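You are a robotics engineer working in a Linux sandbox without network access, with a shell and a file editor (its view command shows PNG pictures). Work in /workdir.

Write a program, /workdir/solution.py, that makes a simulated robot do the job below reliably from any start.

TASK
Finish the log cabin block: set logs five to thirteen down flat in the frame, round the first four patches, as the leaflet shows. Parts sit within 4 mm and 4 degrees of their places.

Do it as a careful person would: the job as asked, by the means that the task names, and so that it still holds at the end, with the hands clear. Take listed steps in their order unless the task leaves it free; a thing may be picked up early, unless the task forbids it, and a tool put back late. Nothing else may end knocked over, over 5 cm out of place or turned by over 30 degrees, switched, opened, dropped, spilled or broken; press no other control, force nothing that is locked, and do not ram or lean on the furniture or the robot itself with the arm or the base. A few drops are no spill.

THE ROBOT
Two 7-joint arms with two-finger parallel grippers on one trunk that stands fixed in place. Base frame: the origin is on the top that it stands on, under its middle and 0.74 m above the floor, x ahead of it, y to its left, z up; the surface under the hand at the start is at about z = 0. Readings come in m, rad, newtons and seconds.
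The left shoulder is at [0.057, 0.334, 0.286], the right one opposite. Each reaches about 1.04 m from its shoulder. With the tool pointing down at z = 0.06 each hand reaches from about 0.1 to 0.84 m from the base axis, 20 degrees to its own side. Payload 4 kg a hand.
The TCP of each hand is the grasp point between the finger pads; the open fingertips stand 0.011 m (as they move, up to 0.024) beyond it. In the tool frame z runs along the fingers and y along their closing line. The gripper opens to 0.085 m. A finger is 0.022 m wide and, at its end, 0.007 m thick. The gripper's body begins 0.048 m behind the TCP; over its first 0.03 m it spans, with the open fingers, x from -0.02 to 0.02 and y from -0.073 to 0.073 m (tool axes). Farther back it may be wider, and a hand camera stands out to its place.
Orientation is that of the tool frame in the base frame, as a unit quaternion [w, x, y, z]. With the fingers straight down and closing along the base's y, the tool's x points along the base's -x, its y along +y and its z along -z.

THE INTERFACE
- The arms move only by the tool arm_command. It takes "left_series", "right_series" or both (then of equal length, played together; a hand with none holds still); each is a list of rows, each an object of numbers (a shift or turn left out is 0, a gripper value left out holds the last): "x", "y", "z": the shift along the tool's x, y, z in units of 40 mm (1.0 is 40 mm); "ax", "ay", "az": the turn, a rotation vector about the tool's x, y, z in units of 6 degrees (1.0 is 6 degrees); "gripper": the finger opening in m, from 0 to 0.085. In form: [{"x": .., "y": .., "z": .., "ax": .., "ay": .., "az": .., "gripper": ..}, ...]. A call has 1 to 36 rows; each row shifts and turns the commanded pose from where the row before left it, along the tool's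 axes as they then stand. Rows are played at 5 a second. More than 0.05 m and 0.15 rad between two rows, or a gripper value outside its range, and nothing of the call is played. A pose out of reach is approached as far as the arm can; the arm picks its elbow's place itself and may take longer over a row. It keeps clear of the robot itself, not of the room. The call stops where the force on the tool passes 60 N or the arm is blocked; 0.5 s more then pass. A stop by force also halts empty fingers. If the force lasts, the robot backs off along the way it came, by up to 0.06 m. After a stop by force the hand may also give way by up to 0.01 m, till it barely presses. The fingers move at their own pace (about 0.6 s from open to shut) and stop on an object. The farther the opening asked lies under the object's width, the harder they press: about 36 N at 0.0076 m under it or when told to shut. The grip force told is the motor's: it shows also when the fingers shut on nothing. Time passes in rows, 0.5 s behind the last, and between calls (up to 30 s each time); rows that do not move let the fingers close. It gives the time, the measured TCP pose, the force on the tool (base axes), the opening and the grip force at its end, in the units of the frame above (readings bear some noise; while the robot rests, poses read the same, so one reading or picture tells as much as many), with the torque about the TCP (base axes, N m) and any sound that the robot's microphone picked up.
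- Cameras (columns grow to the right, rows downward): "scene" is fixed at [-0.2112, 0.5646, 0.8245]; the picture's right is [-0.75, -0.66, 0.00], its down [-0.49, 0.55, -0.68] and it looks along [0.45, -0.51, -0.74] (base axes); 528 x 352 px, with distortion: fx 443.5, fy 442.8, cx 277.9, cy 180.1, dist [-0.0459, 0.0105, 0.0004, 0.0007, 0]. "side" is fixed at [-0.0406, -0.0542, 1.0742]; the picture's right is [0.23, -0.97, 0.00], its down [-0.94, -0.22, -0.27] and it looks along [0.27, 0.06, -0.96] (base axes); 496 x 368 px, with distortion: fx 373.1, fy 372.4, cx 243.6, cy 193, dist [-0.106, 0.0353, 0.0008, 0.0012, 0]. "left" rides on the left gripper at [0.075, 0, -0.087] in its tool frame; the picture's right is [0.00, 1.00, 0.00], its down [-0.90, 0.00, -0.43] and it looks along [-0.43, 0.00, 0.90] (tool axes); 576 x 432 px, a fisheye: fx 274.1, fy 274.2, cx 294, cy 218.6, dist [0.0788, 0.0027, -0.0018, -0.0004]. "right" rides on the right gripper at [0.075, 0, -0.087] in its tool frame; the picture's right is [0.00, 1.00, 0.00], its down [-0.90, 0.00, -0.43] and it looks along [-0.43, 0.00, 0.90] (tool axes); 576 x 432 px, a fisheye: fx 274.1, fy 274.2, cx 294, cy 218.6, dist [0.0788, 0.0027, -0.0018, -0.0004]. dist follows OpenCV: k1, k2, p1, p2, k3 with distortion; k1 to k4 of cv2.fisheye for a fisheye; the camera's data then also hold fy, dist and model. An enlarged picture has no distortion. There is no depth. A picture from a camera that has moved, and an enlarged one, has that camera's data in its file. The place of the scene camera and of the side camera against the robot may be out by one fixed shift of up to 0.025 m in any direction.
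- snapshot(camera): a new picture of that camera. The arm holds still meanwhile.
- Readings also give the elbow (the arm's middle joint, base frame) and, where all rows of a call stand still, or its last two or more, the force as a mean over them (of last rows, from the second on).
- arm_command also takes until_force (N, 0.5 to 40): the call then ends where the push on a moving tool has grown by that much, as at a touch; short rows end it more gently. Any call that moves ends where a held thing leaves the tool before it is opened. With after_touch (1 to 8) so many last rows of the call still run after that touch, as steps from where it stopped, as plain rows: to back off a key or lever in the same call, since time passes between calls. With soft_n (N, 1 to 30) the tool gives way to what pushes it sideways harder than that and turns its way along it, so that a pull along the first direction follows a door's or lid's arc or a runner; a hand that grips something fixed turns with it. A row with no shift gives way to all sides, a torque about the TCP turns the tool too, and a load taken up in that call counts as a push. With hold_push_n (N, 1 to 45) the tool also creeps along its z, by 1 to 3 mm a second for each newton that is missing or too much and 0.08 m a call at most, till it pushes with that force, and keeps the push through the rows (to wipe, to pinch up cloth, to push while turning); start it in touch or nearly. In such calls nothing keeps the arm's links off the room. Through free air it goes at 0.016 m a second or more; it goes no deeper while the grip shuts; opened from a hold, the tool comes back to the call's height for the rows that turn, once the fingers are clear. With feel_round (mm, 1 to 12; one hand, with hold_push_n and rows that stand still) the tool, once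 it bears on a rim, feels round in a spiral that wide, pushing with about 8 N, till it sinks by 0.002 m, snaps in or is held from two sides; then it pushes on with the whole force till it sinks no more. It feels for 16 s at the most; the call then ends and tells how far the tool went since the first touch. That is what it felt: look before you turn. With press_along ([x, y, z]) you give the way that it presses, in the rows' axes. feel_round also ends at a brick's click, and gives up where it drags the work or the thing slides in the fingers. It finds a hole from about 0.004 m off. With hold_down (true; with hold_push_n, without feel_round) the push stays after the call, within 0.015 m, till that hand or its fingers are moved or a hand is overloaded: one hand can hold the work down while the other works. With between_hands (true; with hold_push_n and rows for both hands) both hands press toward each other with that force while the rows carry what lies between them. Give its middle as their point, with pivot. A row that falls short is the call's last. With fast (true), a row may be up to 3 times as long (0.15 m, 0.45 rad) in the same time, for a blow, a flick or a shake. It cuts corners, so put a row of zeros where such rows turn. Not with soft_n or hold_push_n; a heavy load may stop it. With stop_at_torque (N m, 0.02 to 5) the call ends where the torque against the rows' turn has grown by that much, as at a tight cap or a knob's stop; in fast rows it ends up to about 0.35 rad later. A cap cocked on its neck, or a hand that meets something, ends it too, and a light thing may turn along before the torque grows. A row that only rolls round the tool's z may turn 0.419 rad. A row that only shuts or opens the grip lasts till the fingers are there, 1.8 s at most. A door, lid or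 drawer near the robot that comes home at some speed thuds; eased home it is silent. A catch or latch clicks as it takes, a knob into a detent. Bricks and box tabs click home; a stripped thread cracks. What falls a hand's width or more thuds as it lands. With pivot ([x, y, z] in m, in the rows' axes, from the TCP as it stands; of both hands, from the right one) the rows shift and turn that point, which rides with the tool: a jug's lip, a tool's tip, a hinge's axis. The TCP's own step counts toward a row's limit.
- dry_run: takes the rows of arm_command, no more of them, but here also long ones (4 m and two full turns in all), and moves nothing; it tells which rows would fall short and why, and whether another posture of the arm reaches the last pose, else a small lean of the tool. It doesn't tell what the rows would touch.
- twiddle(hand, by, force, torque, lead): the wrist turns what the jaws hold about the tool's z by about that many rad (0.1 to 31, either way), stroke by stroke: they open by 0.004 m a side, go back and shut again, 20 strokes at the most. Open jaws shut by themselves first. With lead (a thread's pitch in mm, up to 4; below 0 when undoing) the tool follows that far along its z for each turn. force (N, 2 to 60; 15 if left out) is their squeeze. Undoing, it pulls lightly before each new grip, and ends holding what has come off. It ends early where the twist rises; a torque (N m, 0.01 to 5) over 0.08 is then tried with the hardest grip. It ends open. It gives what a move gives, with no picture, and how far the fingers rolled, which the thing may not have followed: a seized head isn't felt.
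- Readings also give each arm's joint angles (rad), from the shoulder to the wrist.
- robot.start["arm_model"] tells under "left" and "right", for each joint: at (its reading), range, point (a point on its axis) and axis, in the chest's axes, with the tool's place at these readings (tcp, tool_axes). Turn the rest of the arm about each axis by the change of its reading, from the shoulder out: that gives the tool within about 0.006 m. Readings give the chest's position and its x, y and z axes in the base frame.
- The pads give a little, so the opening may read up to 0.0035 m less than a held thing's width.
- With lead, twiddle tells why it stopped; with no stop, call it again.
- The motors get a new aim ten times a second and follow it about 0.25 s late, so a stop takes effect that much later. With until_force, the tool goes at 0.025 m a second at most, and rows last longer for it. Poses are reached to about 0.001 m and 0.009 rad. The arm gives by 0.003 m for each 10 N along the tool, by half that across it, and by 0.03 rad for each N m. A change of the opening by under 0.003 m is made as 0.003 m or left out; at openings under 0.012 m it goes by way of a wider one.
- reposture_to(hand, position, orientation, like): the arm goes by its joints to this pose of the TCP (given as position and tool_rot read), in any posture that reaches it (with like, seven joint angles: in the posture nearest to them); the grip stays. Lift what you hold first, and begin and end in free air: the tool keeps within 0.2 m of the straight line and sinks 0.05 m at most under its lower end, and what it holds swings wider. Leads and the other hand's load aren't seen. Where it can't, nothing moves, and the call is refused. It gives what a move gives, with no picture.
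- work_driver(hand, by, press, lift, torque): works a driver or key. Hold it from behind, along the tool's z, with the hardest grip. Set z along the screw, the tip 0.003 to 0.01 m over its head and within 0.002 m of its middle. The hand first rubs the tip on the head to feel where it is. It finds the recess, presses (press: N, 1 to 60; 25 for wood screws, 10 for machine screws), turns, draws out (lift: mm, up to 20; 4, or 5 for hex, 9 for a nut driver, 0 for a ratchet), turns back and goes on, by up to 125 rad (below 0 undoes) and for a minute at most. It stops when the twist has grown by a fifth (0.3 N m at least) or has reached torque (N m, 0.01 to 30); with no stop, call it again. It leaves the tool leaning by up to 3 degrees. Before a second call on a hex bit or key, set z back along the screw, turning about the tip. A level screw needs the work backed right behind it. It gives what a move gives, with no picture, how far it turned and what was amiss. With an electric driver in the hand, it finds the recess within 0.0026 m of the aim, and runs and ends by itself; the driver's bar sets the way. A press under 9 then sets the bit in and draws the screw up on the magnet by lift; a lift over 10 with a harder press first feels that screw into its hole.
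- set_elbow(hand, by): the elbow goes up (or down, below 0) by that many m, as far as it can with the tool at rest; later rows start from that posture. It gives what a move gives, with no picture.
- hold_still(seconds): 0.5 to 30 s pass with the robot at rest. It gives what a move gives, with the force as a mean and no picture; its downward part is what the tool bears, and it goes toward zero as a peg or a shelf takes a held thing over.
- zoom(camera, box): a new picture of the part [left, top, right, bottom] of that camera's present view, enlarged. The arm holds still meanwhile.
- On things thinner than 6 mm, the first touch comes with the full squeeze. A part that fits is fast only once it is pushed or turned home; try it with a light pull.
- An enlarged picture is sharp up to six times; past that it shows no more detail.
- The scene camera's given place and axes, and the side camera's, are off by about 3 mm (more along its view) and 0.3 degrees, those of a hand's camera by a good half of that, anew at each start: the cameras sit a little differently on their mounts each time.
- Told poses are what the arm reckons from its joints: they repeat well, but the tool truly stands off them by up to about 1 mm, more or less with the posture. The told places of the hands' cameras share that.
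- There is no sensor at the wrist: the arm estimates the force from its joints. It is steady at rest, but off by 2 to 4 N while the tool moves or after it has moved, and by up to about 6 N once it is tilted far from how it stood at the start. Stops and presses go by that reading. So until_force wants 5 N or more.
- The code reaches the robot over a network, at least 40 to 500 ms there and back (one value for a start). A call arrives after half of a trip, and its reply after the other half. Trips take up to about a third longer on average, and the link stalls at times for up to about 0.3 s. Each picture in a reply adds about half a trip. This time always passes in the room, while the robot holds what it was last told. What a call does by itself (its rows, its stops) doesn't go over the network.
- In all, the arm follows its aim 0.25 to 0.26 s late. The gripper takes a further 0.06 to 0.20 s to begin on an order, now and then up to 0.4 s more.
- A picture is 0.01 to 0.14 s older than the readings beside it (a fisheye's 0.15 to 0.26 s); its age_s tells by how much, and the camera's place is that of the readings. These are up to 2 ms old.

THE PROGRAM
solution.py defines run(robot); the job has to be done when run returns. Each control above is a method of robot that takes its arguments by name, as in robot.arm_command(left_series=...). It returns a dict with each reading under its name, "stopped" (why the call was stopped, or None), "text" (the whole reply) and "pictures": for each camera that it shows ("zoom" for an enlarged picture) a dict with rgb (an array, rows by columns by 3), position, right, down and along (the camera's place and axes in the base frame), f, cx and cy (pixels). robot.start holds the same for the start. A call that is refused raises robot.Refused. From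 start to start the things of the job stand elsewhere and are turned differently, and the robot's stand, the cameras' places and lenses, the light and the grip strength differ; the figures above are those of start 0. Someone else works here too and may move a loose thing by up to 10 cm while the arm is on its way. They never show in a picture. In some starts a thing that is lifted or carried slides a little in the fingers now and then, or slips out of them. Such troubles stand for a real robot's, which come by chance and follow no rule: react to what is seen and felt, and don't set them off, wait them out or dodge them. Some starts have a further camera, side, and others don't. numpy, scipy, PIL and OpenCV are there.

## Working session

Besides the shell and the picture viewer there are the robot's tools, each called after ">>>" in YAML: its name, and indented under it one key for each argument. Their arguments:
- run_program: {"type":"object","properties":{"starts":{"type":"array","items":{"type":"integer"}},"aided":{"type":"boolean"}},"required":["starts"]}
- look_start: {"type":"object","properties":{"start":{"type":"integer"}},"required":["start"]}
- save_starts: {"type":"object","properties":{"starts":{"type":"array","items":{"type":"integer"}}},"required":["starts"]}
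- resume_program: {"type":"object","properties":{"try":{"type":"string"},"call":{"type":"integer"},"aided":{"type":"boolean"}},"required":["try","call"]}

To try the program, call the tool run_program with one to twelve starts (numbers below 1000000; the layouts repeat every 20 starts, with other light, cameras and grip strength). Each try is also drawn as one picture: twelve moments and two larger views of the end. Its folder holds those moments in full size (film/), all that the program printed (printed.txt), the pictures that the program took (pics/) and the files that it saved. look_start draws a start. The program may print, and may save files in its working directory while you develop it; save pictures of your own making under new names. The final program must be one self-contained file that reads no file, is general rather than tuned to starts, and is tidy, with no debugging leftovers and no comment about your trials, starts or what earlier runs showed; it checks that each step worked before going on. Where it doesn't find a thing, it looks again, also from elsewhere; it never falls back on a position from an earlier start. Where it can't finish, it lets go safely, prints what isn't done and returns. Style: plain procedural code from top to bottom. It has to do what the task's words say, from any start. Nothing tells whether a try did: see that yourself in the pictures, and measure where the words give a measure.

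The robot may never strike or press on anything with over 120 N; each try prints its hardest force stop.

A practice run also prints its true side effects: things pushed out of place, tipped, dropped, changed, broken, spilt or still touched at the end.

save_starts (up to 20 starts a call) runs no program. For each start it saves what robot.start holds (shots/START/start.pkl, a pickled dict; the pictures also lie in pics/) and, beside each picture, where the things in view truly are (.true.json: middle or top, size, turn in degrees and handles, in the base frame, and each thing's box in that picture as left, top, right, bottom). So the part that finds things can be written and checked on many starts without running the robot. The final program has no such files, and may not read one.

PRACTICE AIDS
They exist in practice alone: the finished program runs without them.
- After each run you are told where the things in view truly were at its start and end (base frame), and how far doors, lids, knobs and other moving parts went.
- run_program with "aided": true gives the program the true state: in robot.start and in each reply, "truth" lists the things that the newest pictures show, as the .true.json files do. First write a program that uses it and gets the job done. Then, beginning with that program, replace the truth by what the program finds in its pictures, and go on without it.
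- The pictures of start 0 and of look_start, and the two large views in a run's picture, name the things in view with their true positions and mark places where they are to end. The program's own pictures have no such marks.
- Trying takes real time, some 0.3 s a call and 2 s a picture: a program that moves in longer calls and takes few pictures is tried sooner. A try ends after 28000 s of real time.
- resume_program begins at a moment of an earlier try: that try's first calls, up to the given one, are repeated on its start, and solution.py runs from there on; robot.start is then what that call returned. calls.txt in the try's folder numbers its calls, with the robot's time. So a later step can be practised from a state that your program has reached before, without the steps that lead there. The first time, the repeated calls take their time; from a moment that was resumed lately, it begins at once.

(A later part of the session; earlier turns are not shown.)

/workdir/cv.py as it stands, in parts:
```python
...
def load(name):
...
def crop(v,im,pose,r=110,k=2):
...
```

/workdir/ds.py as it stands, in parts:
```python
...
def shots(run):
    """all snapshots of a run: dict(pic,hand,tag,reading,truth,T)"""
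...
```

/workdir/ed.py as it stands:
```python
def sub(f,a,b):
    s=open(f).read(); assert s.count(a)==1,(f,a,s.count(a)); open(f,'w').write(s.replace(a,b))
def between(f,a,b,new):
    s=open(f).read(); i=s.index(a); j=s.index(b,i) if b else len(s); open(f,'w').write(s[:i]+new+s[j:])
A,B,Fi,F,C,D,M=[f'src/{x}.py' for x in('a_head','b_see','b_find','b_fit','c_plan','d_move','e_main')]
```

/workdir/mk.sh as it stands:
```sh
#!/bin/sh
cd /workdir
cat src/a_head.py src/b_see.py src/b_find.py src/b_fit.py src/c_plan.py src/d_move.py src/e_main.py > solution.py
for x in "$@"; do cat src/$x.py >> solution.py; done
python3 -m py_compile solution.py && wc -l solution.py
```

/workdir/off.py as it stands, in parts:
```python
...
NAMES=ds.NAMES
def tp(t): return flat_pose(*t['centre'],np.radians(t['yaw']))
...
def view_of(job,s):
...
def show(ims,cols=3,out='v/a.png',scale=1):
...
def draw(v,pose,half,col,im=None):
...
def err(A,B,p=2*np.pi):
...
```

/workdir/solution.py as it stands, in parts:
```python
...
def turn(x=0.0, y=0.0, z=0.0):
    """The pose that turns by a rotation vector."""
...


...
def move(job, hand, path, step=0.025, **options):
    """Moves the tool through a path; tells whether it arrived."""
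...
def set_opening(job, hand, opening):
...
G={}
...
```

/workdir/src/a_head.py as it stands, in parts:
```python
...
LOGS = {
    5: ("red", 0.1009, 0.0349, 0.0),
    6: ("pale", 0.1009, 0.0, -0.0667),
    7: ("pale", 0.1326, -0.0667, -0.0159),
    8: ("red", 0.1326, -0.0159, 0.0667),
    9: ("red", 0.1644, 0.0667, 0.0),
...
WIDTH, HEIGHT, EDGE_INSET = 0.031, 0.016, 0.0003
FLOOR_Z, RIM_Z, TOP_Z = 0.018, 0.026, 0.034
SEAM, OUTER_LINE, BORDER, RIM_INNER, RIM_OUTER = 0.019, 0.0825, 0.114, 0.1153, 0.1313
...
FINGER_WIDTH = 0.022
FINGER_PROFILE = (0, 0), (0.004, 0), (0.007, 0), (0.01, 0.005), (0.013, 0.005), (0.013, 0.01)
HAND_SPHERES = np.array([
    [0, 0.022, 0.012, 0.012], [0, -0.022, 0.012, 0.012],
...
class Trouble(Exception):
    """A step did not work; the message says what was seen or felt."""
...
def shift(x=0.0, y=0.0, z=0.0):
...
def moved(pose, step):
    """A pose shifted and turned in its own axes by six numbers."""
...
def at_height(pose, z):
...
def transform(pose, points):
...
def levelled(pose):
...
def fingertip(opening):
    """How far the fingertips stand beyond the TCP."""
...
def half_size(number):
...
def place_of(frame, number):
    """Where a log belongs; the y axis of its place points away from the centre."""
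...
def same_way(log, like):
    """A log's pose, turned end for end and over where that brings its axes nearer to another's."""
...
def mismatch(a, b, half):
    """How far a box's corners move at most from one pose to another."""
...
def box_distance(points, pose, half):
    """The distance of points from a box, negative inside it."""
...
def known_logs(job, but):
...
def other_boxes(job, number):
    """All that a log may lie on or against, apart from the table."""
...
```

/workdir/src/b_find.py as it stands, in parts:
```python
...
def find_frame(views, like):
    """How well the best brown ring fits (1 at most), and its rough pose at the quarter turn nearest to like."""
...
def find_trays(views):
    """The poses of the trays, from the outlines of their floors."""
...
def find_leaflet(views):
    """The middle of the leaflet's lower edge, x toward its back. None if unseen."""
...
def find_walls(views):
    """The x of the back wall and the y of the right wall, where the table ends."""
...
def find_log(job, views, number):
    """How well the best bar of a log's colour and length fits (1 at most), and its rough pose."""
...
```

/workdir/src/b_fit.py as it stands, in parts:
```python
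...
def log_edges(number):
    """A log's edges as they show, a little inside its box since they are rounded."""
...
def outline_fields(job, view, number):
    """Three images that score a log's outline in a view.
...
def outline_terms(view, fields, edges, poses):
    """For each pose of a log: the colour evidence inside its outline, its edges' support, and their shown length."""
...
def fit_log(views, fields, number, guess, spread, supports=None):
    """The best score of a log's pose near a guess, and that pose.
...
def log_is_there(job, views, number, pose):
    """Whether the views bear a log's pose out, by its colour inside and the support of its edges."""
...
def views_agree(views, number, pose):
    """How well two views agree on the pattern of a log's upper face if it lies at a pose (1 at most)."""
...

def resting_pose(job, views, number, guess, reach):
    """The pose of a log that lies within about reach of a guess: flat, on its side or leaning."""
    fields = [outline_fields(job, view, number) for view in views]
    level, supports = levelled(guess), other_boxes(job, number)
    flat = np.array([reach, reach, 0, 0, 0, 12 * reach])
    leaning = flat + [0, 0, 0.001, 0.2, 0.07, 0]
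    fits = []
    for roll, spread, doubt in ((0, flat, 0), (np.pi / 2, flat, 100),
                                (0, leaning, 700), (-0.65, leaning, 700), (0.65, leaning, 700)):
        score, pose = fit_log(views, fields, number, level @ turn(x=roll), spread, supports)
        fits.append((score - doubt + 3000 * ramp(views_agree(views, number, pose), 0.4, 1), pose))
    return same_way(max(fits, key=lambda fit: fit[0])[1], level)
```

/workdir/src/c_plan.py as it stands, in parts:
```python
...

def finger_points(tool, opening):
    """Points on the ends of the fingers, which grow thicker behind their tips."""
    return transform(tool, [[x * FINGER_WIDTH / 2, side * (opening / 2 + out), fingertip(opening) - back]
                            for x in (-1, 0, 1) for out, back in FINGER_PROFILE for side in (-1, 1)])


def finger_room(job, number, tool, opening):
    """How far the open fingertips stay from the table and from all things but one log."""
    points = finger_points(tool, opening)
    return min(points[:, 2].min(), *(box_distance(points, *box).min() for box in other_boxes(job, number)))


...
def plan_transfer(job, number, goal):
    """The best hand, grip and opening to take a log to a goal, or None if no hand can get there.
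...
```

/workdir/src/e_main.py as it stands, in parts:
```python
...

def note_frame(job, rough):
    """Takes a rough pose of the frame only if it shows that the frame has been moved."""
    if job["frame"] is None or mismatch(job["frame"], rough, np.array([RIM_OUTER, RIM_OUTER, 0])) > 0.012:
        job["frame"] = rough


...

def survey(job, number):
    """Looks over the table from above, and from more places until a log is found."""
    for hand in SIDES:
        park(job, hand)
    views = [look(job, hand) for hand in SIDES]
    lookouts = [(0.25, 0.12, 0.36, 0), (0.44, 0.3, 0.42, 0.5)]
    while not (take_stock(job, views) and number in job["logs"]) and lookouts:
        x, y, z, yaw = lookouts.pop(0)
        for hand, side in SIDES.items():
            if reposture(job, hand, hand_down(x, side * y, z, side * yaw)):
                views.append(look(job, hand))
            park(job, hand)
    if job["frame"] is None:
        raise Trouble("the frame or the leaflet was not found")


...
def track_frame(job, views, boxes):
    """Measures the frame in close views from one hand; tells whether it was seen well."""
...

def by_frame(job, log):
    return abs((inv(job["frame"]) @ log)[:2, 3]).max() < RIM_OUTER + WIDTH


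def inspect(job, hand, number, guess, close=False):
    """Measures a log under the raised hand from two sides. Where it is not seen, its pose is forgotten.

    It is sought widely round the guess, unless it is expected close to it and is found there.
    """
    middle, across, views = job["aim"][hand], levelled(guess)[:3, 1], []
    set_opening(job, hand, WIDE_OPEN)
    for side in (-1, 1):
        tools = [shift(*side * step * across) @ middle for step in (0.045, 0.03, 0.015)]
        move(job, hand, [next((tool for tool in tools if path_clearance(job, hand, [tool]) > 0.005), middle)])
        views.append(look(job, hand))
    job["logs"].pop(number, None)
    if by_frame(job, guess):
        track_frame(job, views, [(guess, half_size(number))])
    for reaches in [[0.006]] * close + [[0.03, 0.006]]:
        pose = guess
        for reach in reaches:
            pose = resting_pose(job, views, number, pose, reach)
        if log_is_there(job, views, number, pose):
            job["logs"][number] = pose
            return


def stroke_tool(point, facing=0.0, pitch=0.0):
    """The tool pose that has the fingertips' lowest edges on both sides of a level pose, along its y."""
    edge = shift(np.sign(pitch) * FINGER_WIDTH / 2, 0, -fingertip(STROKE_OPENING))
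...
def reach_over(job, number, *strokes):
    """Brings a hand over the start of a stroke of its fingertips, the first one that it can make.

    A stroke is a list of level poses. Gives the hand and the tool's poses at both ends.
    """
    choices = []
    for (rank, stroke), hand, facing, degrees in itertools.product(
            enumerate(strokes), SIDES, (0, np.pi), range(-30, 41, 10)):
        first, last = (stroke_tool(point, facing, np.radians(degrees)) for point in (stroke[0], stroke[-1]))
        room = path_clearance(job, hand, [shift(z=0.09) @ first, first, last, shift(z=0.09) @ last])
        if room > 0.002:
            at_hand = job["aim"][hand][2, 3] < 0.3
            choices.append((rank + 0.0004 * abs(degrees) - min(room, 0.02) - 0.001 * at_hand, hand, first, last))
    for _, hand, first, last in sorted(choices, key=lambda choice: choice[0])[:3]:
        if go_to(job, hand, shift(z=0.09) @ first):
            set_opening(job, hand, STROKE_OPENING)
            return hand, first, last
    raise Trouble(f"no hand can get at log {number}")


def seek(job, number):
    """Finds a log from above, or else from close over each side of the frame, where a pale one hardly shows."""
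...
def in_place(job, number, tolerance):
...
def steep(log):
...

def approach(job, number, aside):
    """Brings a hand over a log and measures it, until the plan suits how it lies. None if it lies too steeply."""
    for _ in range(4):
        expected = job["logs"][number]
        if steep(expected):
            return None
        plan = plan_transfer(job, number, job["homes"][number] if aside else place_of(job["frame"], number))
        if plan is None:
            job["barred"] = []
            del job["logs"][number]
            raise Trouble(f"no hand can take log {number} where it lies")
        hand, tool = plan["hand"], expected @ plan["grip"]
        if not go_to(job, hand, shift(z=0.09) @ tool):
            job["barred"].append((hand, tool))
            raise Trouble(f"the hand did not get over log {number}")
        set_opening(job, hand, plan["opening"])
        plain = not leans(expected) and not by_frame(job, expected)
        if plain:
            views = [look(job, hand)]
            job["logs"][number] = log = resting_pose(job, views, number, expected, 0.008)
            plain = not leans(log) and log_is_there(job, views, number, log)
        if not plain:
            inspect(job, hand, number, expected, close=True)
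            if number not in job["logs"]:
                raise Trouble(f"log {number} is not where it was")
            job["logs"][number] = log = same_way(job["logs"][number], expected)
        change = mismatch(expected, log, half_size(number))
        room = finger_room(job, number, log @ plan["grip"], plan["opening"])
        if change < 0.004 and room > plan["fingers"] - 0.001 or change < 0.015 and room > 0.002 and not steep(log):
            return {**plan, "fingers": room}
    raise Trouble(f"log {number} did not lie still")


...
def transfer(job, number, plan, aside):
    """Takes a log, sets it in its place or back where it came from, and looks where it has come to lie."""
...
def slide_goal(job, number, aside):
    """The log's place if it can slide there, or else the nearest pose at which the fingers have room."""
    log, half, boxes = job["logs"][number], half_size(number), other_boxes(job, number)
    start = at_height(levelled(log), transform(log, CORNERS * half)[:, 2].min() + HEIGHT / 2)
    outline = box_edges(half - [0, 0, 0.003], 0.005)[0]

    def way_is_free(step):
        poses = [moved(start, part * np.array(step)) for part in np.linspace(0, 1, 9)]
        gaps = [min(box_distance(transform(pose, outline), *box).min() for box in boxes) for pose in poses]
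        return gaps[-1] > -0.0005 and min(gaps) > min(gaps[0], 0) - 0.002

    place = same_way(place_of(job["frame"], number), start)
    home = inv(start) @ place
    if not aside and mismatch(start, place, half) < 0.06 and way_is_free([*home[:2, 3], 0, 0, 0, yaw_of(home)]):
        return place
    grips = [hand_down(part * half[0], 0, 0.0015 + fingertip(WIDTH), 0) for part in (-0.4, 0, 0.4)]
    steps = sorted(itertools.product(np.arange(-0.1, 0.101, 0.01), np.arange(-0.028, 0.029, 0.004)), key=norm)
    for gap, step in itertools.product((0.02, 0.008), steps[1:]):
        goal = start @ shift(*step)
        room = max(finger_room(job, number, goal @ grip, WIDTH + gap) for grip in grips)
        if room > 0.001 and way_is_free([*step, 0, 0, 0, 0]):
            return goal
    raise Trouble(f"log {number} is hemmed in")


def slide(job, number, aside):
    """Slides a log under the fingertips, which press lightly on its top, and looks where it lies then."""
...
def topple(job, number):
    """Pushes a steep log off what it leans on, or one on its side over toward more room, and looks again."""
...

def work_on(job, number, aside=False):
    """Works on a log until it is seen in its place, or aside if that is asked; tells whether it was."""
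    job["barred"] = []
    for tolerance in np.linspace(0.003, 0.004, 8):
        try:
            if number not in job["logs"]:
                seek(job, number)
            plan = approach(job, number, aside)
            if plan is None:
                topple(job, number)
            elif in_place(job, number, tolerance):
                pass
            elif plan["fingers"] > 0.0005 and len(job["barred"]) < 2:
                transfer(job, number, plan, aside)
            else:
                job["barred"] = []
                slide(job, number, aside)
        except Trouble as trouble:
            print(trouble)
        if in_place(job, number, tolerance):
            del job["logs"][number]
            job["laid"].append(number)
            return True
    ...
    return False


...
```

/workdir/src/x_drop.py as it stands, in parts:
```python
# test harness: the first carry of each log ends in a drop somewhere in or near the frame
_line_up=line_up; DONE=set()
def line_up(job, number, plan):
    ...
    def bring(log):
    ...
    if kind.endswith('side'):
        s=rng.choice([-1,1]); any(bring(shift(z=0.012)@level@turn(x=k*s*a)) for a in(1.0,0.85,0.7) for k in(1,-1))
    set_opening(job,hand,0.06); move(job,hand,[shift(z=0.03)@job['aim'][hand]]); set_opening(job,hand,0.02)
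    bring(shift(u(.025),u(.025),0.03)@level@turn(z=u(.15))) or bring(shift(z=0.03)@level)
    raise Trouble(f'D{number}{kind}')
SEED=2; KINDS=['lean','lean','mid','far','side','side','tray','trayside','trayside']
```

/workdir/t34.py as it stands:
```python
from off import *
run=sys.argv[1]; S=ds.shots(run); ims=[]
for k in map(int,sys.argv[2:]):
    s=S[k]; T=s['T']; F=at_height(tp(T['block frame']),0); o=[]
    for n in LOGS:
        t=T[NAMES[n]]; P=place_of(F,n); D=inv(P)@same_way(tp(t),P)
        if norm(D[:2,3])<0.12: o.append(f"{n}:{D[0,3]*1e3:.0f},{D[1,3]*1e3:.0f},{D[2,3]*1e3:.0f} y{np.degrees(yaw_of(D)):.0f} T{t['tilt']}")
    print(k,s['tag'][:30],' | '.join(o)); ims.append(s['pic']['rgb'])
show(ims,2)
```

View /workdir/v/a.png

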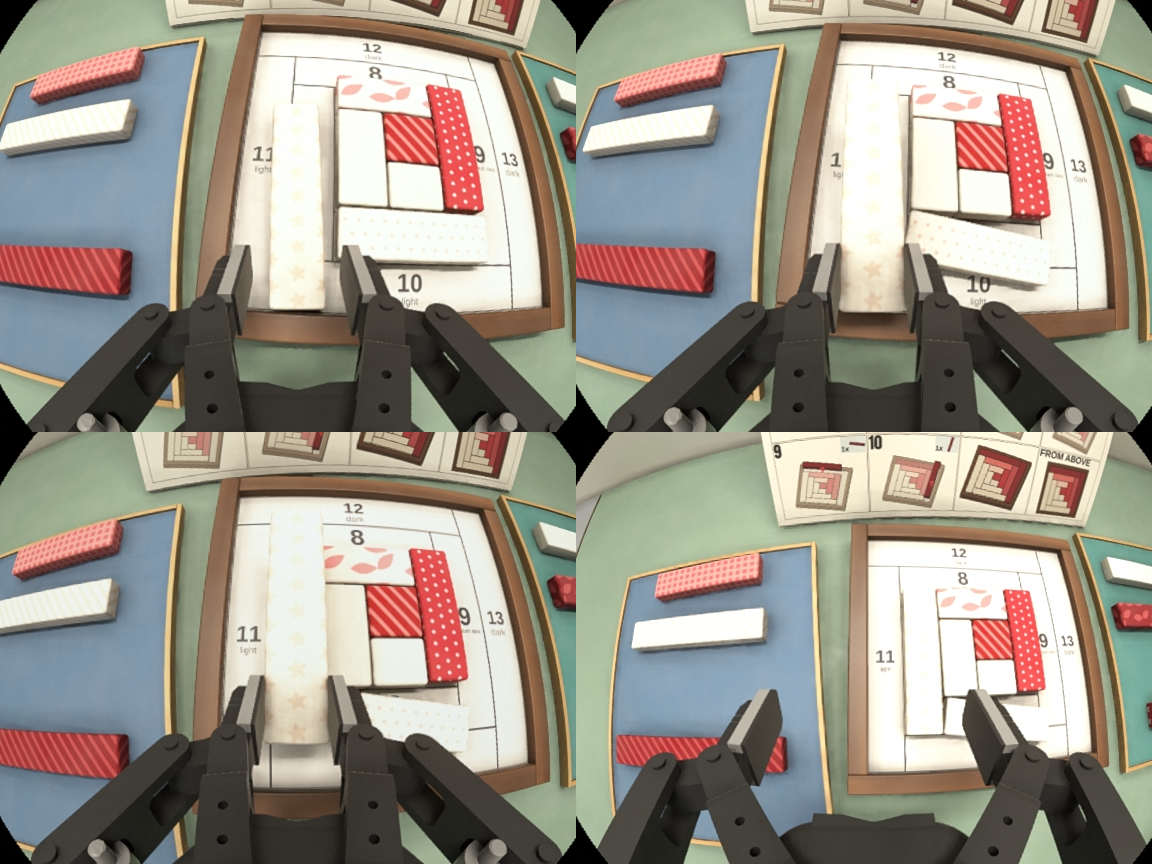

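```bash
cd /workdir && cat > e5.py <<'E'
from ed import *
between(A,"FINGER_PROFILE","HAND_SPHERES =","")
between(C,"def finger_points","def finger_room",'''def finger_points(tool, opening):
    """Points on the ends of the fingers, which grow thicker behind their tips."""
    return transform(tool, [[x, side * (opening / 2 + out), fingertip(opening) - back]
                            for x in np.linspace(-FINGER_WIDTH / 2, FINGER_WIDTH / 2, 7) for side in (-1, 1)
                            for back in (0, 0.005, 0.012) for out in ((0, 0.007, 0.013) if back else (0, 0.007))])


''')
between(M,"def note_frame","def survey",'''def by_frame(job, log):
    return abs((inv(job["frame"]) @ log)[:2, 3]).max() < RIM_OUTER + WIDTH


def note_frame(job, rough):
    """Takes a rough pose of the frame only if it shows that the frame has been moved."""
    if job["frame"] is None or mismatch(job["frame"], rough, np.array([RIM_OUTER, RIM_OUTER, 0])) > 0.012:
        job["frame"] = rough


def take_stock(job, views):
    """Finds the frame, the leaflet, the trays and the loose logs; tells whether the first two were seen."""
    score, frame = find_frame(views, np.eye(4) if job["frame"] is None else job["frame"])
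    leaflet = find_leaflet(views)
    if score < 0.5 or leaflet is None:
        return False
    note_frame(job, frame)
    inside = {number: log for number, log in job["logs"].items() if by_frame(job, log) and log[2, 3] > FLOOR_Z}
    job.update(leaflet=leaflet, walls=find_walls(views), trays=find_trays(views), logs=inside)
    matches = [(*find_log(job, views, number), number) for number in LOGS if number not in known_logs(job, None)]
    for score, pose, number in sorted(matches, key=lambda match: -match[0]):
        taken = any(box_distance(pose[:3, 3], other, half_size(n)) < 0.005 for n, other in job["logs"].items())
        if score > (0.8 if len(views) == 2 else 0.55) and not taken:
            job["logs"][number] = flat_fit(job, views, number, pose)
            job["homes"].setdefault(number, job["logs"][number])
    return True


''')
sub(M,'''def by_frame(job, log):
    return abs((inv(job["frame"]) @ log)[:2, 3]).max() < RIM_OUTER + WIDTH


def inspect''','''def check_block(job, views):
    """Counts the outermost laid logs as loose again where views show them out of their places."""
    for number in sorted(job["laid"])[-4:]:
        place = place_of(job["frame"], number)
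        log = flat_fit(job, views, number, place)
        if mismatch(log, place, half_size(number)) > 0.0045 and log_is_there(job, views, number, log):
            print(f"log {number} was pushed out of its place")
            job["laid"].remove(number)
            job["logs"][number] = log


def inspect''')
sub(M,'''    if by_frame(job, guess):
        track_frame(job, views, [(guess, half_size(number))])
''','''    frame_seen = by_frame(job, guess) and track_frame(job, views, [(guess, half_size(number))])
''')
sub(M,'''            job["logs"][number] = pose
            return
''','''            job["logs"][number] = pose
            break
    if frame_seen and number in job["logs"]:
        check_block(job, views)
''')
sub(F,'''def resting_pose''','''def flat_fit(job, views, number, guess):
    """The pose of a log that lies flat near a guess."""
    fields = [outline_fields(job, view, number) for view in views]
    return fit_log(views, fields, number, guess, np.array([0.005, 0.005, 0, 0, 0, 0.07]), other_boxes(job, number))[1]


def resting_pose''')
between(M,"def approach","        hand, tool = plan[\"hand\"], expected",'''def goal_of(job, number, aside):
    return job["homes"][number] if aside else place_of(job["frame"], number)


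def approach(job, number, aside):
    """Brings a hand over a log and measures it, until the plan suits how it lies. None if no hand can take it."""
    for _ in range(4):
        expected = job["logs"][number]
        plan = None if steep(expected) else plan_transfer(job, number, goal_of(job, number, aside))
        if plan is None:
            return None
''')
sub(M,'''room > 0.002 and not steep(log):''','''room > 0.002:''')
between(M,"    steps = sorted(itertools.product(np.arange(-0.1","    raise Trouble(f\"log {number} is hemmed",'''    steps = sorted(itertools.product(np.arange(-0.15, 0.151, 0.01), np.arange(-0.028, 0.029, 0.004)), key=norm)
    out_of_reach = []
    for gap, step in itertools.product((0.02, 0.008), np.array(steps[1:])):
        goal = start @ shift(*step)
        if (all(norm(step - other) > 0.015 for other in out_of_reach) and way_is_free([*step, 0, 0, 0, 0])
                and max(finger_room(job, number, goal @ grip, WIDTH + gap) for grip in grips) > 0.001):
            plan = plan_transfer({**job, "logs": {**job["logs"], number: goal}}, number, goal_of(job, number, aside))
            if plan and plan["fingers"] > 0.0005:
                return goal
            out_of_reach.append(step)
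''')
sub(M,'''or else the nearest pose at which the fingers have room."""''','''or else the nearest pose at which a hand can take it."""''')
between(M,"def work_on","def run",'''def work_on(job, number, aside, tolerance):
    """Has one go at bringing a log into its place, or aside, and counts it as laid once it is seen there."""
    if number not in job["logs"]:
        seek(job, number)
    plan = approach(job, number, aside)
    if steep(job["logs"][number]):
        topple(job, number)
    elif in_place(job, number, tolerance):
        pass
    elif plan and plan["fingers"] > 0.0005 and len(job["barred"]) < 2:
        transfer(job, number, plan, aside)
    else:
        job["barred"] = []
        slide(job, number, aside)
    if in_place(job, number, tolerance):
        del job["logs"][number]
        job["laid"].append(number)


def lay(job, number):
    """Works until a log and all before it are seen in their places.

    Earlier logs that got out of place come first; if the log lies on top of the block, it is set aside for that.
    """
    job["logs"].pop(number, None)
    job["barred"] = []
    for go in range(1, 25):
        first, log = min(set(LOGS) - set(job["laid"])), job["logs"].get(number)
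        aside = first < number and log is not None and log[2, 3] > TOP_Z and not steep(log) and number in job["homes"]
        try:
            work_on(job, number if aside else first, aside, tolerance=min(0.003 + go / 8000, 0.004))
        except Trouble as trouble:
            print(trouble)
        if all(earlier in job["laid"] for earlier in LOGS if earlier <= number):
            return
        if go % 8 == 0:
            for earlier in sorted(job["laid"])[-4:]:
                job["laid"].remove(earlier)
                job["logs"][earlier] = place_of(job["frame"], earlier)
    raise Trouble(f"log {number} did not get into its place")


''')
E
python3 e5.py && ./mk.sh && cat > t35.py <<'E'
# check_block on logged inspect views: false alarms and misses
from off import *
exec(open('src/e_main.py').read())
part=int(sys.argv[1]); E=[]; t0=time.time()
for run in(['011_start40','013_start48','014_start57','013_start53'],['011_start43','014_start54','013_start49'])[part]:
    S=ds.shots(run); last={}
    for k in range(1,len(S)):
        a,b=S[k-1],S[k]
        if not('inspect<transfer' in a['tag'] and 'inspect<transfer' in b['tag']): continue
        job=dict(b['extra']); n=int(b['tag'].split()[0]); T=b['T']; P=tp(T[NAMES[n]])
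        if not by_frame(job,P) or T[NAMES[n]]['tilt']%180: continue
        last[n]=last.get(n,0)+1
        if last[n]>2: continue
        V=[view_of(job,s) for s in(a,b)]; job['logs']=dict(job['logs']); job['logs'].pop(n,None)
        if not track_frame(job,V,[(P,half_size(n))]): continue
        job['logs'][n]=P; Ft=at_height(tp(T['block frame']),0)
        for m in sorted(job['laid'])[-4:]:
            place=place_of(job['frame'],m); log=flat_fit(job,V,m,place); Pt=place_of(Ft,m); true=same_way(tp(T[NAMES[m]]),Pt)
            d,dt=mismatch(log,place,half_size(m))*1e3,mismatch(true,Pt,half_size(m))*1e3; e=err(place@inv(Pt)@true,log,np.pi); E.append(e)
            if d>4 or dt>4 or norm(e[:3])>3: print(run,k,n,m,f'{d:.1f} true {dt:.1f}',e[[0,1,2,5]],log_is_there(job,V,m,log),flush=True)
print(len(E),np.sqrt((np.array(E)**2).mean(0)),time.time()-t0)
E
export OMP_NUM_THREADS=1 OPENBLAS_NUM_THREADS=1; python3 t35.py 0 > o1 2>&1 & OMP_NUM_THREADS=1 python3 t35.py 1 > o2 2>&1; wait; cat o1 o2
```

```text
1372 solution.py
013_start48 88 9 6 19.3 true 3.6 [ 0.02 15.96  0.    0.27] True
013_start48 88 9 8 33.5 true 2.1 [ 7.33  2.3  32.   -0.41] False
013_start48 102 10 6 16.8 true 3.6 [-3.88 -0.14 16.    0.82] False
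013_start48 102 10 7 32.7 true 0.2 [ 2.68 -6.15 32.    0.19] False
013_start48 116 11 7 14.8 true 1.2 [-0.43  6.79  0.    7.8 ] False
013_start48 116 11 10 33.7 true 0.7 [ 9.43  1.79 32.    0.17] False
013_start53 110 12 8 38.6 true 1.9 [ -6.74 -11.3   32.    -8.47] False
013_start53 110 12 11 39.7 true 0.3 [23.6   1.87 32.   -0.1 ] False
78 [3.26 2.65 8.31 0.   0.   1.4 ] 102.53609800338745
014_start54 30 6 5 33.2 true 2.1 [ 5.66  7.33 32.    0.74] False
014_start54 51 7 6 3.0 true 14.8 [ 2.4  -5.39  0.    8.09] False
014_start54 58 8 6 14.0 true 14.8 [-0.68 -1.12  0.   -0.08] True
014_start54 65 8 6 13.6 true 14.8 [-0.43 -1.38  0.    0.05] True
014_start54 78 9 6 14.0 true 15.2 [-0.97 -1.09  0.   -0.03] True
014_start54 188 11 8 1.2 true 4.1 [-1.97 -3.15  0.    0.7 ] True
013_start49 31 6 5 34.1 true 4.0 [ 7.15  3.37 32.    1.81] False
013_start49 38 6 5 2.7 true 4.0 [-0.48 -1.89  0.    0.98] True
013_start49 49 7 5 1.1 true 4.0 [-2.47 -1.23  0.    0.24] True
013_start49 60 8 5 33.0 true 4.0 [ 0.73  4.64 32.    1.94] False
34 [1.91 2.17 9.51 0.   0.   1.59] 57.413100481033325
```

```bash
cd /workdir && python3 - <<'E'
from ed import *
sub(F,'''def flat_fit(job, views, number, guess):''','''def flat_fit(job, views, number, guess, supports=None):''')
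sub(F,'''0.07]), other_boxes(job, number))[1]''','''0.07]), supports)[1]''')
sub(M,'''flat_fit(job, views, number, pose)''','''flat_fit(job, views, number, pose, other_boxes(job, number))''')
f='src/x_drop.py'
sub(f,"any(bring(shift(z=0.012)@level@turn(x=k*s*a)) for a in(1.0,0.85,0.7) for k in(1,-1))","any(bring(shift(z=0.028)@level@turn(x=k*s*a)) for a in(1.4,1.25,1.1,0.9) for k in(1,-1))")
sub(f,"set_opening(job,hand,0.06); move","set_opening(job,hand,0.085); move(job,hand,[job['aim'][hand]@shift(z=-0.03)]); move")
sub(f,"SEED=2; KINDS=['lean','lean','mid','far','side','side','tray','trayside','trayside']","SEED=3; KINDS=['lean','mid','side','side','side','trayside','trayside']; G['limit']=4200")
E
./mk.sh x_log x_drop; sed -i "s/^_line_up=line_up/_line_up=line_up/" src/x_drop.py; tail -3 solution.py
```

```text
1441 solution.py
    bring(shift(u(.025),u(.025),0.03)@level@turn(z=u(.15))) or bring(shift(z=0.03)@level)
    raise Trouble(f'D{number}{kind}')
SEED=3; KINDS=['lean','mid','side','side','side','trayside','trayside']; G['limit']=4200
```

>>> run_program:
  starts: [58,61]
  aided: true

```text
start 58: the program ran to its end; ended at 1686 s after 815 calls; force stops 0; side effects: none; picture: runs/015_start58/film.png
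truly, at the start (base frame, m): block frame middle [0.349, -0.113, 0.017], turned -90.0 degrees; pale flowered log middle [0.091, 0.187, 0.008], turned -108.0 degrees; dark striped log middle [0.287, 0.174, 0.016], turned -91.0 degrees; dotted log middle [0.349, 0.166, 0.016], turned -89.0 degrees; pale striped log middle [0.411, 0.174, 0.016], turned -92.0 degrees; checked log middle [0.473, 0.166, 0.016], turned -89.0 degrees; flowered log middle [0.246, -0.432, 0.016], turned -86.0 degrees; pale dotted log middle [0.307, -0.42, 0.016], turned -88.0 degrees; dark leafy log middle [0.37, -0.425, 0.016], turned -87.0 degrees; plain log middle [0.431, -0.414, 0.016], turned -89.0 degrees; log cabin leaflet middle [0.632, -0.127, 0.133], turned -89.0 degrees; teal log tray middle [0.339, -0.423, 0.006], turned -87.0 degrees; blue log tray middle [0.349, 0.17, 0.006], turned -90.0 degrees
truly, at the end (base frame, m): block frame middle [0.349, -0.113, 0.017], turned -90.0 degrees; pale flowered log middle [0.333, -0.047, 0.026], turned -180.0 degrees; dark striped log middle [0.448, -0.097, 0.026], turned -90.0 degrees; dotted log middle [0.349, -0.147, 0.026], turned -180.0 degrees; pale striped log middle [0.251, -0.115, 0.026], turned -90.0 degrees; checked log middle [0.415, -0.098, 0.026], turned -90.0 degrees; flowered log middle [0.348, -0.18, 0.026], turned 0.0 degrees; pale dotted log middle [0.283, -0.114, 0.026], turned -90.0 degrees; dark leafy log middle [0.35, -0.212, 0.026], turned 1.0 degrees; plain log middle [0.332, -0.015, 0.026], turned 0.0 degrees
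D5trayside
D6side
D7side
D8lean
D9side
log 9 did not come up
D10side
D11trayside
log 12 did not come up
log 12 did not come up
D12lean
D13mid
real 2192

start 61: the program ran to its end; ended at 1800 s after 857 calls; force stops 0; side effects: none; picture: runs/015_start61/film.png
truly, at the start (base frame, m): block frame middle [0.351, -0.049, 0.017], turned -90.0 degrees; pale flowered log middle [0.13, 0.019, 0.008], turned -131.0 degrees; dark striped log middle [0.256, 0.294, 0.016], turned -91.0 degrees; dotted log middle [0.339, 0.227, 0.016], turned 86.0 degrees; pale striped log middle [0.411, 0.274, 0.016], turned -92.0 degrees; checked log middle [0.473, 0.266, 0.016], turned -89.0 degrees; flowered log middle [0.253, -0.343, 0.016], turned -86.0 degrees; pale dotted log middle [0.314, -0.332, 0.016], turned -89.0 degrees; dark leafy log middle [0.377, -0.338, 0.016], turned -87.0 degrees; plain log middle [0.438, -0.327, 0.016], turned -90.0 degrees; teal log tray middle [0.346, -0.335, 0.006], turned -88.0 degrees; log cabin leaflet middle [0.634, -0.003, 0.133], turned -90.0 degrees; blue log tray middle [0.349, 0.27, 0.006], turned -90.0 degrees
truly, at the end (base frame, m): block frame middle [0.351, -0.049, 0.017], turned -90.0 degrees; pale flowered log middle [0.336, 0.018, 0.026], turned 179.0 degrees; dark striped log middle [0.45, -0.033, 0.026], turned -90.0 degrees; dotted log middle [0.351, -0.083, 0.026], turned 0.0 degrees; pale striped log middle [0.254, -0.048, 0.026], turned -90.0 degrees; checked log middle [0.417, -0.032, 0.026], turned -90.0 degrees; flowered log middle [0.352, -0.115, 0.026], turned 0.0 degrees; pale dotted log middle [0.285, -0.048, 0.026], turned -90.0 degrees; dark leafy log middle [0.351, -0.147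, 0.026], turned -1.0 degrees; plain log middle [0.336, 0.05, 0.026], turned 0.0 degrees
D5trayside
log 6 was moved
D6side
D7trayside
D8trayside
D9lean
D10side
D11mid
log 8 was pushed out of its place
D12mid
D13side
real 2175
```

```bash
cd /workdir; LIM=12 python3 ev3.py 015; cat > fin.py <<'E'
"""final errors from the last truth of logged runs"""
from off import *
import glob
for run in sorted(glob.glob(f'runs/{sys.argv[1]}*')):
    T={}
    for e in pickle.load(open(run+'/log.pkl','rb')):
        for t in (e.get('reply') or {}).get('truth') or []: T[t['name']]=t
    F=at_height(tp(T['block frame']),0); o=[]
    for n in LOGS:
        t=T[NAMES[n]]; P=place_of(F,n); D=inv(P)@same_way(tp(t),P); o.append(f"{n}:{norm(D[:3,3])*1e3:.1f}"+(f"T{t['tilt']}" if t['tilt'] else ''))
    print(run[5:],*o)
E
python3 fin.py 015
```

```text
015_start58
  5 Sv+Sk>[55p12]-0,-314,-10 y-89 FIT2/1/t0 | G>[80p16]10,-324,-10 y82 | G+In>[112p22]1,0,0 y-0 
  6 Sv+Sk+G>[150p29]3,24,0 y-0 | G+In>[185p36]0,0,0 y-0 
  7 Sv+Sk+G+stop>[223p43]9,18,0 y-7 | G+In>[260p50]-0,0,0 y-0 
  8 Sv+Sk+G>[297p57]4,30,0 y-1 | G+In>[332p64]2,-1,0 y-0 FIT2/0/t0 
  9 Sv+Sk+G>[370p71]8,45,8 y-24 T11 | G+SLIP+SLIP>[395p76]9,45,8 y-24 T11 | G+In>[431p83]1,1,0 y1 
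  10 Sv+Sk+G>[470p90]-22,-0,0 y-0 | >[481p92]-22,-0,0 y-0 FIT3/0/t0 | Sl>[496p94]-3,-1,0 y-0 FIT2/0/t0 
  11 Sv+Sk+G>[532p101]100,-395,-10 y89 | G+In>[565p108]-1,-0,0 y-0 FIT7/0/t30 | To>[577p110]-1,-0,0 y-0 
  12 Sv+Sk+G+SLIP>[605p116]-271,-157,-10 y-1 | G+SLIP>[625p120]-271,-159,-10 y-1 | G>[654p125]18,12,6 y-0 T34 | To>[666p127]18,4,4 y-0 T20 | Sl>[690p131]8,-1,0 y-0 | Sl>[716p135]-0,1,0 y-0 
  13 Sv+Sk+G>[754p142]14,1,9 y0 T18 | >[763p144]14,1,9 y0 T18 FIT1/0/t26 | To+stop>[777p146]15,1,5 y1 T2 | Sl>[812p152]-1,1,0 y1 
015_start61
  5 Sv+Sk+G>[80p16]20,-300,-10 y84 | G+In>[111p22]0,0,0 y-0 
  6 Sv+Sk+G>[136p28]-357,-14,-10 y-1 | Sl>[157p31]-357,-16,-10 y-1 | Sl>[178p34]-357,-17,-10 y-1 | Sl>[199p37]-357,-19,-10 y-1 | G>[232p42]6,27,0 y-1 | G+In>[269p49]1,0,0 y-0 FIT9/0/t30 | To>[283p51]1,0,0 y-0 
  7 Sv+Sk+G>[320p58]-216,7,-18 y56 | G+In>[350p64]1,1,0 y-1 
  8 Sv+Sk+G>[386p71]-286,62,-8 y8 T4 | >[392p72]-286,62,-8 y8 T4 FIT3/1/t2 | G+In>[418p77]-1,0,0 y-0 | >[611p112]-1,0,0 y-1 FIT7/0/t0 | >[651p119]-1,0,0 y-1 FIT2/0/t0 | >[660p121]-1,0,0 y-1 FIT3/0/t0 
  9 Sv+Sk+G>[456p84]12,-6,7 y-0 T43 FIT2/0/t41 | To>[470p86]12,5,0 y-0 | Sl>[494p90]-1,-1,0 y-0 
  10 Sv+Sk+G>[532p97]11,-0,3 y-0 T13 FIT1/0/t4 | >[550p101]11,-0,3 y-0 T13 FIT1/1/t4 | Sl>[574p105]1,-1,0 y-0 
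  11 Sv+Sk+G>[611p112]-13,13,12 y-12 T8 | G+stop>[640p117]103,-379,-10 y90 | G+In>[693p127]2,1,0 y-0 FIT8/0/t32 | To>[707p129]2,1,0 y-0 
  12 Sv+Sk+G>[744p136]2,3,13 y9 T8 | G+In>[781p143]-0,1,0 y-0 
  13 Sv+Sk+G>[819p150]-8,26,9 y9 | G+In>[854p157]0,-0,0 y-1 
015_start58 5:0.9 6:1.2 7:0.7 8:1.1T180 9:1.0 10:2.0 11:1.2 12:0.6T180 13:1.2
015_start61 5:0.9 6:1.2 7:0.9 8:1.3 9:1.2 10:1.7 11:1.1 12:0.6 13:0.4
```

```bash
cd /workdir && cat > cases.py <<'E'
"""collect all inspect view pairs (views + job + truth) of logged runs into cases/*.pkl"""
from off import *
import glob,os
for run in sorted(sum((glob.glob(f'runs/{a}*') for a in sys.argv[1:]),[])):
    name=run[5:]; S=ds.shots(name); L=pickle.load(open(run+'/log.pkl','rb')); pic=0; tag=''; seen=set(); first=False; fits=[]
    for e in L:
        if e['call']!='spy':
            tag=e['tag']; pic+=e['call']=='snapshot' and 'reply' in e; first=True; fits=[]
        elif e['tag']=='fit_frame': fits.append(e['result'])
        elif e['tag']=='resting_pose' and first and 'inspect' in tag:
            first=False; n,guess,reach=e['args']; ss=S[pic-2:pic]; t=ss[-1]['T'][NAMES[n]]
            key=(n,tuple(t['centre']),t['tilt'],'transfer' in tag)
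            if key in seen: continue
            seen.add(key); job=dict(ss[-1]['extra']); job['logs']=dict(job['logs']); job['logs'].pop(n,None)
            if fits and max(f[2] for f in fits)>0.45: job['frame']=at_height(levelled(max(fits,key=lambda f:f[2])[0]),0)
            pickle.dump(dict(job=job,shots=[dict(pic=s['pic'],hand=s['hand'],reading=s['reading']) for s in ss],n=n,guess=guess,reach=reach,t=t,T=ss[-1]['T'],got=e['result'],tag=tag),open(f'cases/{name[:3]}_{name[9:]}_{pic-1:03d}.pkl','wb'))
E
python3 cases.py 014 015; ls cases | wc -l; cat > t36.py <<'E'
from cv import *
def hyps(job,V,n,guess,reach=0.006):
    fields=[outline_fields(job,v,n) for v in V]; level,sup=levelled(guess),other_boxes(job,n)
    flat=np.array([reach,reach,0,0,0,12*reach]); lean=flat+[0,0,0.001,0.2,0.07,0]; out=[]
    for roll,sp in((0,flat),(np.pi/2,flat),(0,lean),(-.65,lean),(.65,lean)):
        s,p=fit_log(V,fields,n,level@turn(x=roll),sp,sup); terms=np.sum([outline_terms(v,f,log_edges(n),p[None]) for v,f in zip(V,fields)],axis=0)[:,0]
        out.append((s,views_agree(V,n,p),p,terms))
    return out
tl=lambda p:np.degrees(np.arccos(min(1,abs(p[2,2]))))
if __name__=='__main__':
  ims=[]
  for name in sys.argv[1:]:
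    c=load(name); H=hyps(c['job'],c['V'],c['n'],c['guess']); print(name,c['n'],'T',c['t']['tilt'])
    for s,a,p,t in H: print('   ',round(s),round(a,2),'t',round(tl(p)),err(tp(c['t']),levelled(p),np.pi)[:3],t.round())
    for v in c['V']: ims+=[crop(v,draw(v,p,half_size(c['n']),(0,0,255)),H[0][2],r=100,k=1.7) for p in(H[0][2],max(H[2:],key=lambda h:h[0])[2])]
  show(ims,4)
E
python3 t36.py 015_58_108 015_61_049 015_61_127; python3 t33.py 015_start61 136 158 6 | grep -v inspect
```

```text
321
015_58_108 11 T 0
    2388 0.0 t 0 [0.08 1.   0.  ] [-250.  880. 1159.]
    -733 0.4 t 90 [1.57 3.96 7.5 ] [ -39. -230. 1292.]
    2455 0.01 t 2 [0.07 0.78 0.47] [-148.  868. 1149.]
    526 0.46 t 17 [0.89 0.07 7.58] [-298.  287. 1371.]
    2023 0.66 t 30 [ 0.88 -0.27  7.44] [ -34.  687. 1492.]
015_61_049 6 T 0
    952 0.17 t 0 [-0.25 -0.35  0.  ] [-72. 342. 696.]
    -14 -0.08 t 90 [  1.48 -10.92   7.5 ] [  0.   7. 731.]
    953 0.17 t 0 [-0.25 -0.33  0.1 ] [-72. 342. 694.]
    620 0.68 t 30 [4.54 0.99 7.4 ] [-75. 235. 883.]
    844 0.17 t 0 [-0.21 -0.34  0.09] [-72. 341. 694.]
015_61_127 11 T 0
    2340 -0.01 t 0 [-1.06 -0.26  0.  ] [-321.  887. 1121.]
    -1070 0.49 t 90 [12.55  2.23  7.5 ] [-111. -297. 1319.]
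    2335 -0.0 t 0 [-1.05 -0.33  0.14] [-293.  876. 1125.]
    1072 0.52 t 2 [-1.35 -1.51  1.87] [-170.  449. 1168.]
    1234 0.96 t 32 [-2.34 -1.72  7.81] [-483.  573. 1504.]
136    true [-357.   -13.7  -10. ] -1 0
   plan right grip [-35.97   0.    26.64] pitch 15 0.043 0.0002
137 6 rise<go_to<approach 5 [-284.5   15.8  274.2] F [-2.4 -0.5 -1. ] 0.0852 
139 6 go_to<approach 5 [-392.7  -12.   106.7] F [-2.3 -1.7 -0.6] 0.0852 
140 6 approach 1 [-393.4  -11.5  106.8] F [-2.2 -1.9 -1.2] 0.0428 
142    true [-357.   -13.7  -10. ] -1 0
   plan right grip [ 0.   -0.   18.58] pitch 0 0.043 0.003
143 6 rise<go_to<reach_over<slid 5 [-392.5  -11.4  274.3] F [-1.9 -1.  -2.3] 0.0428 
145 6 go_to<reach_over<slide 5 [-356.6  -13.   107.4] F [-1.7 -1.8 -0.7] 0.0428 
146 6 reach_over<slide 1 [-356.6  -13.1  107.6] F [-1.9 -1.7 -1.3] 0.06 
147 6 slide 6 [-356.8  -13.    21.6] F [-1.  -2.4  2.4] 0.06 
148 6 slide 9 [-356.8  -13.3   16.9] F [-1.1 -2.1  1.6] 0.06 stopped in row 6 (right hand): the force on the tool changed
149 6 slide 12 [-357.8  -28.8   16.6] F [-3.   2.7  7.9] 0.0608 
150 6 let_go<slide 5 [-357.3  -30.   116.5] F [-2.2 -0.4 -2.2] 0.06 
154    true [-357.   -15.7  -10. ] -1 0
157    true [-357.   -15.7  -10. ] -1 0
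   plan right grip [-35.97   0.    26.64] pitch 15 0.043 0.0002
158 6 rise<go_to<approach 5 [-356.6   14.9  274.1] F [-2.2 -1.  -0.3] 0.0848 
```

View /workdir/v/a.png

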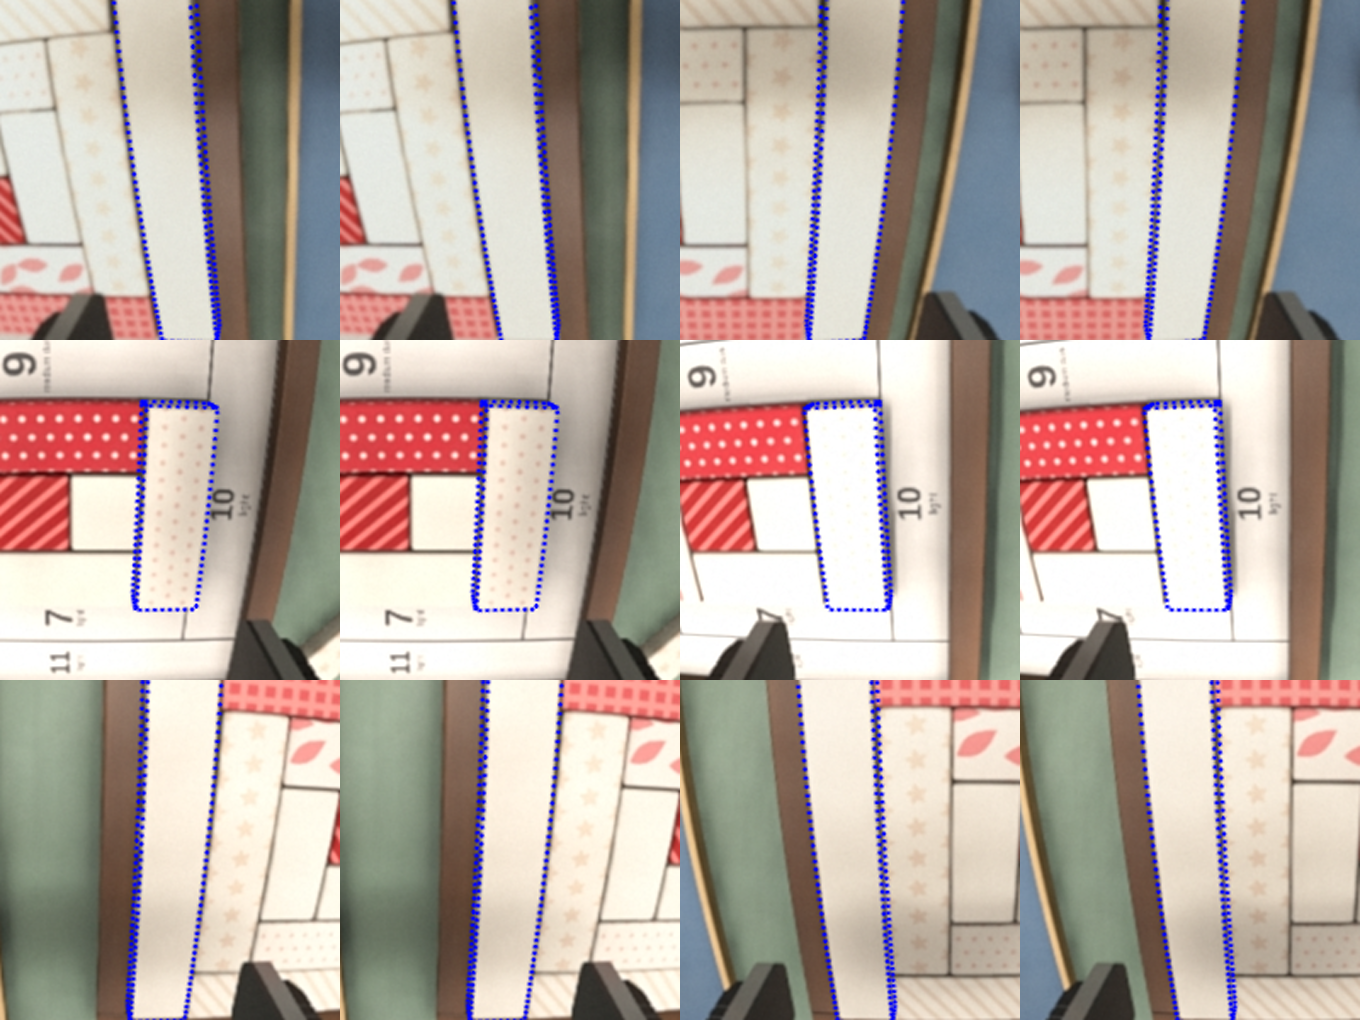

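```bash
cd /workdir && python3 t34.py 015_start61 29 30 31 37
```

```text
29 6 approach 5:0,0,0 y-0 T0
30 6 inspect<slide 5:0,0,0 y-0 T0
31 6 inspect<slide 5:0,0,0 y-0 T0
37 6 inspect<slide 5:0,0,0 y-0 T0
```

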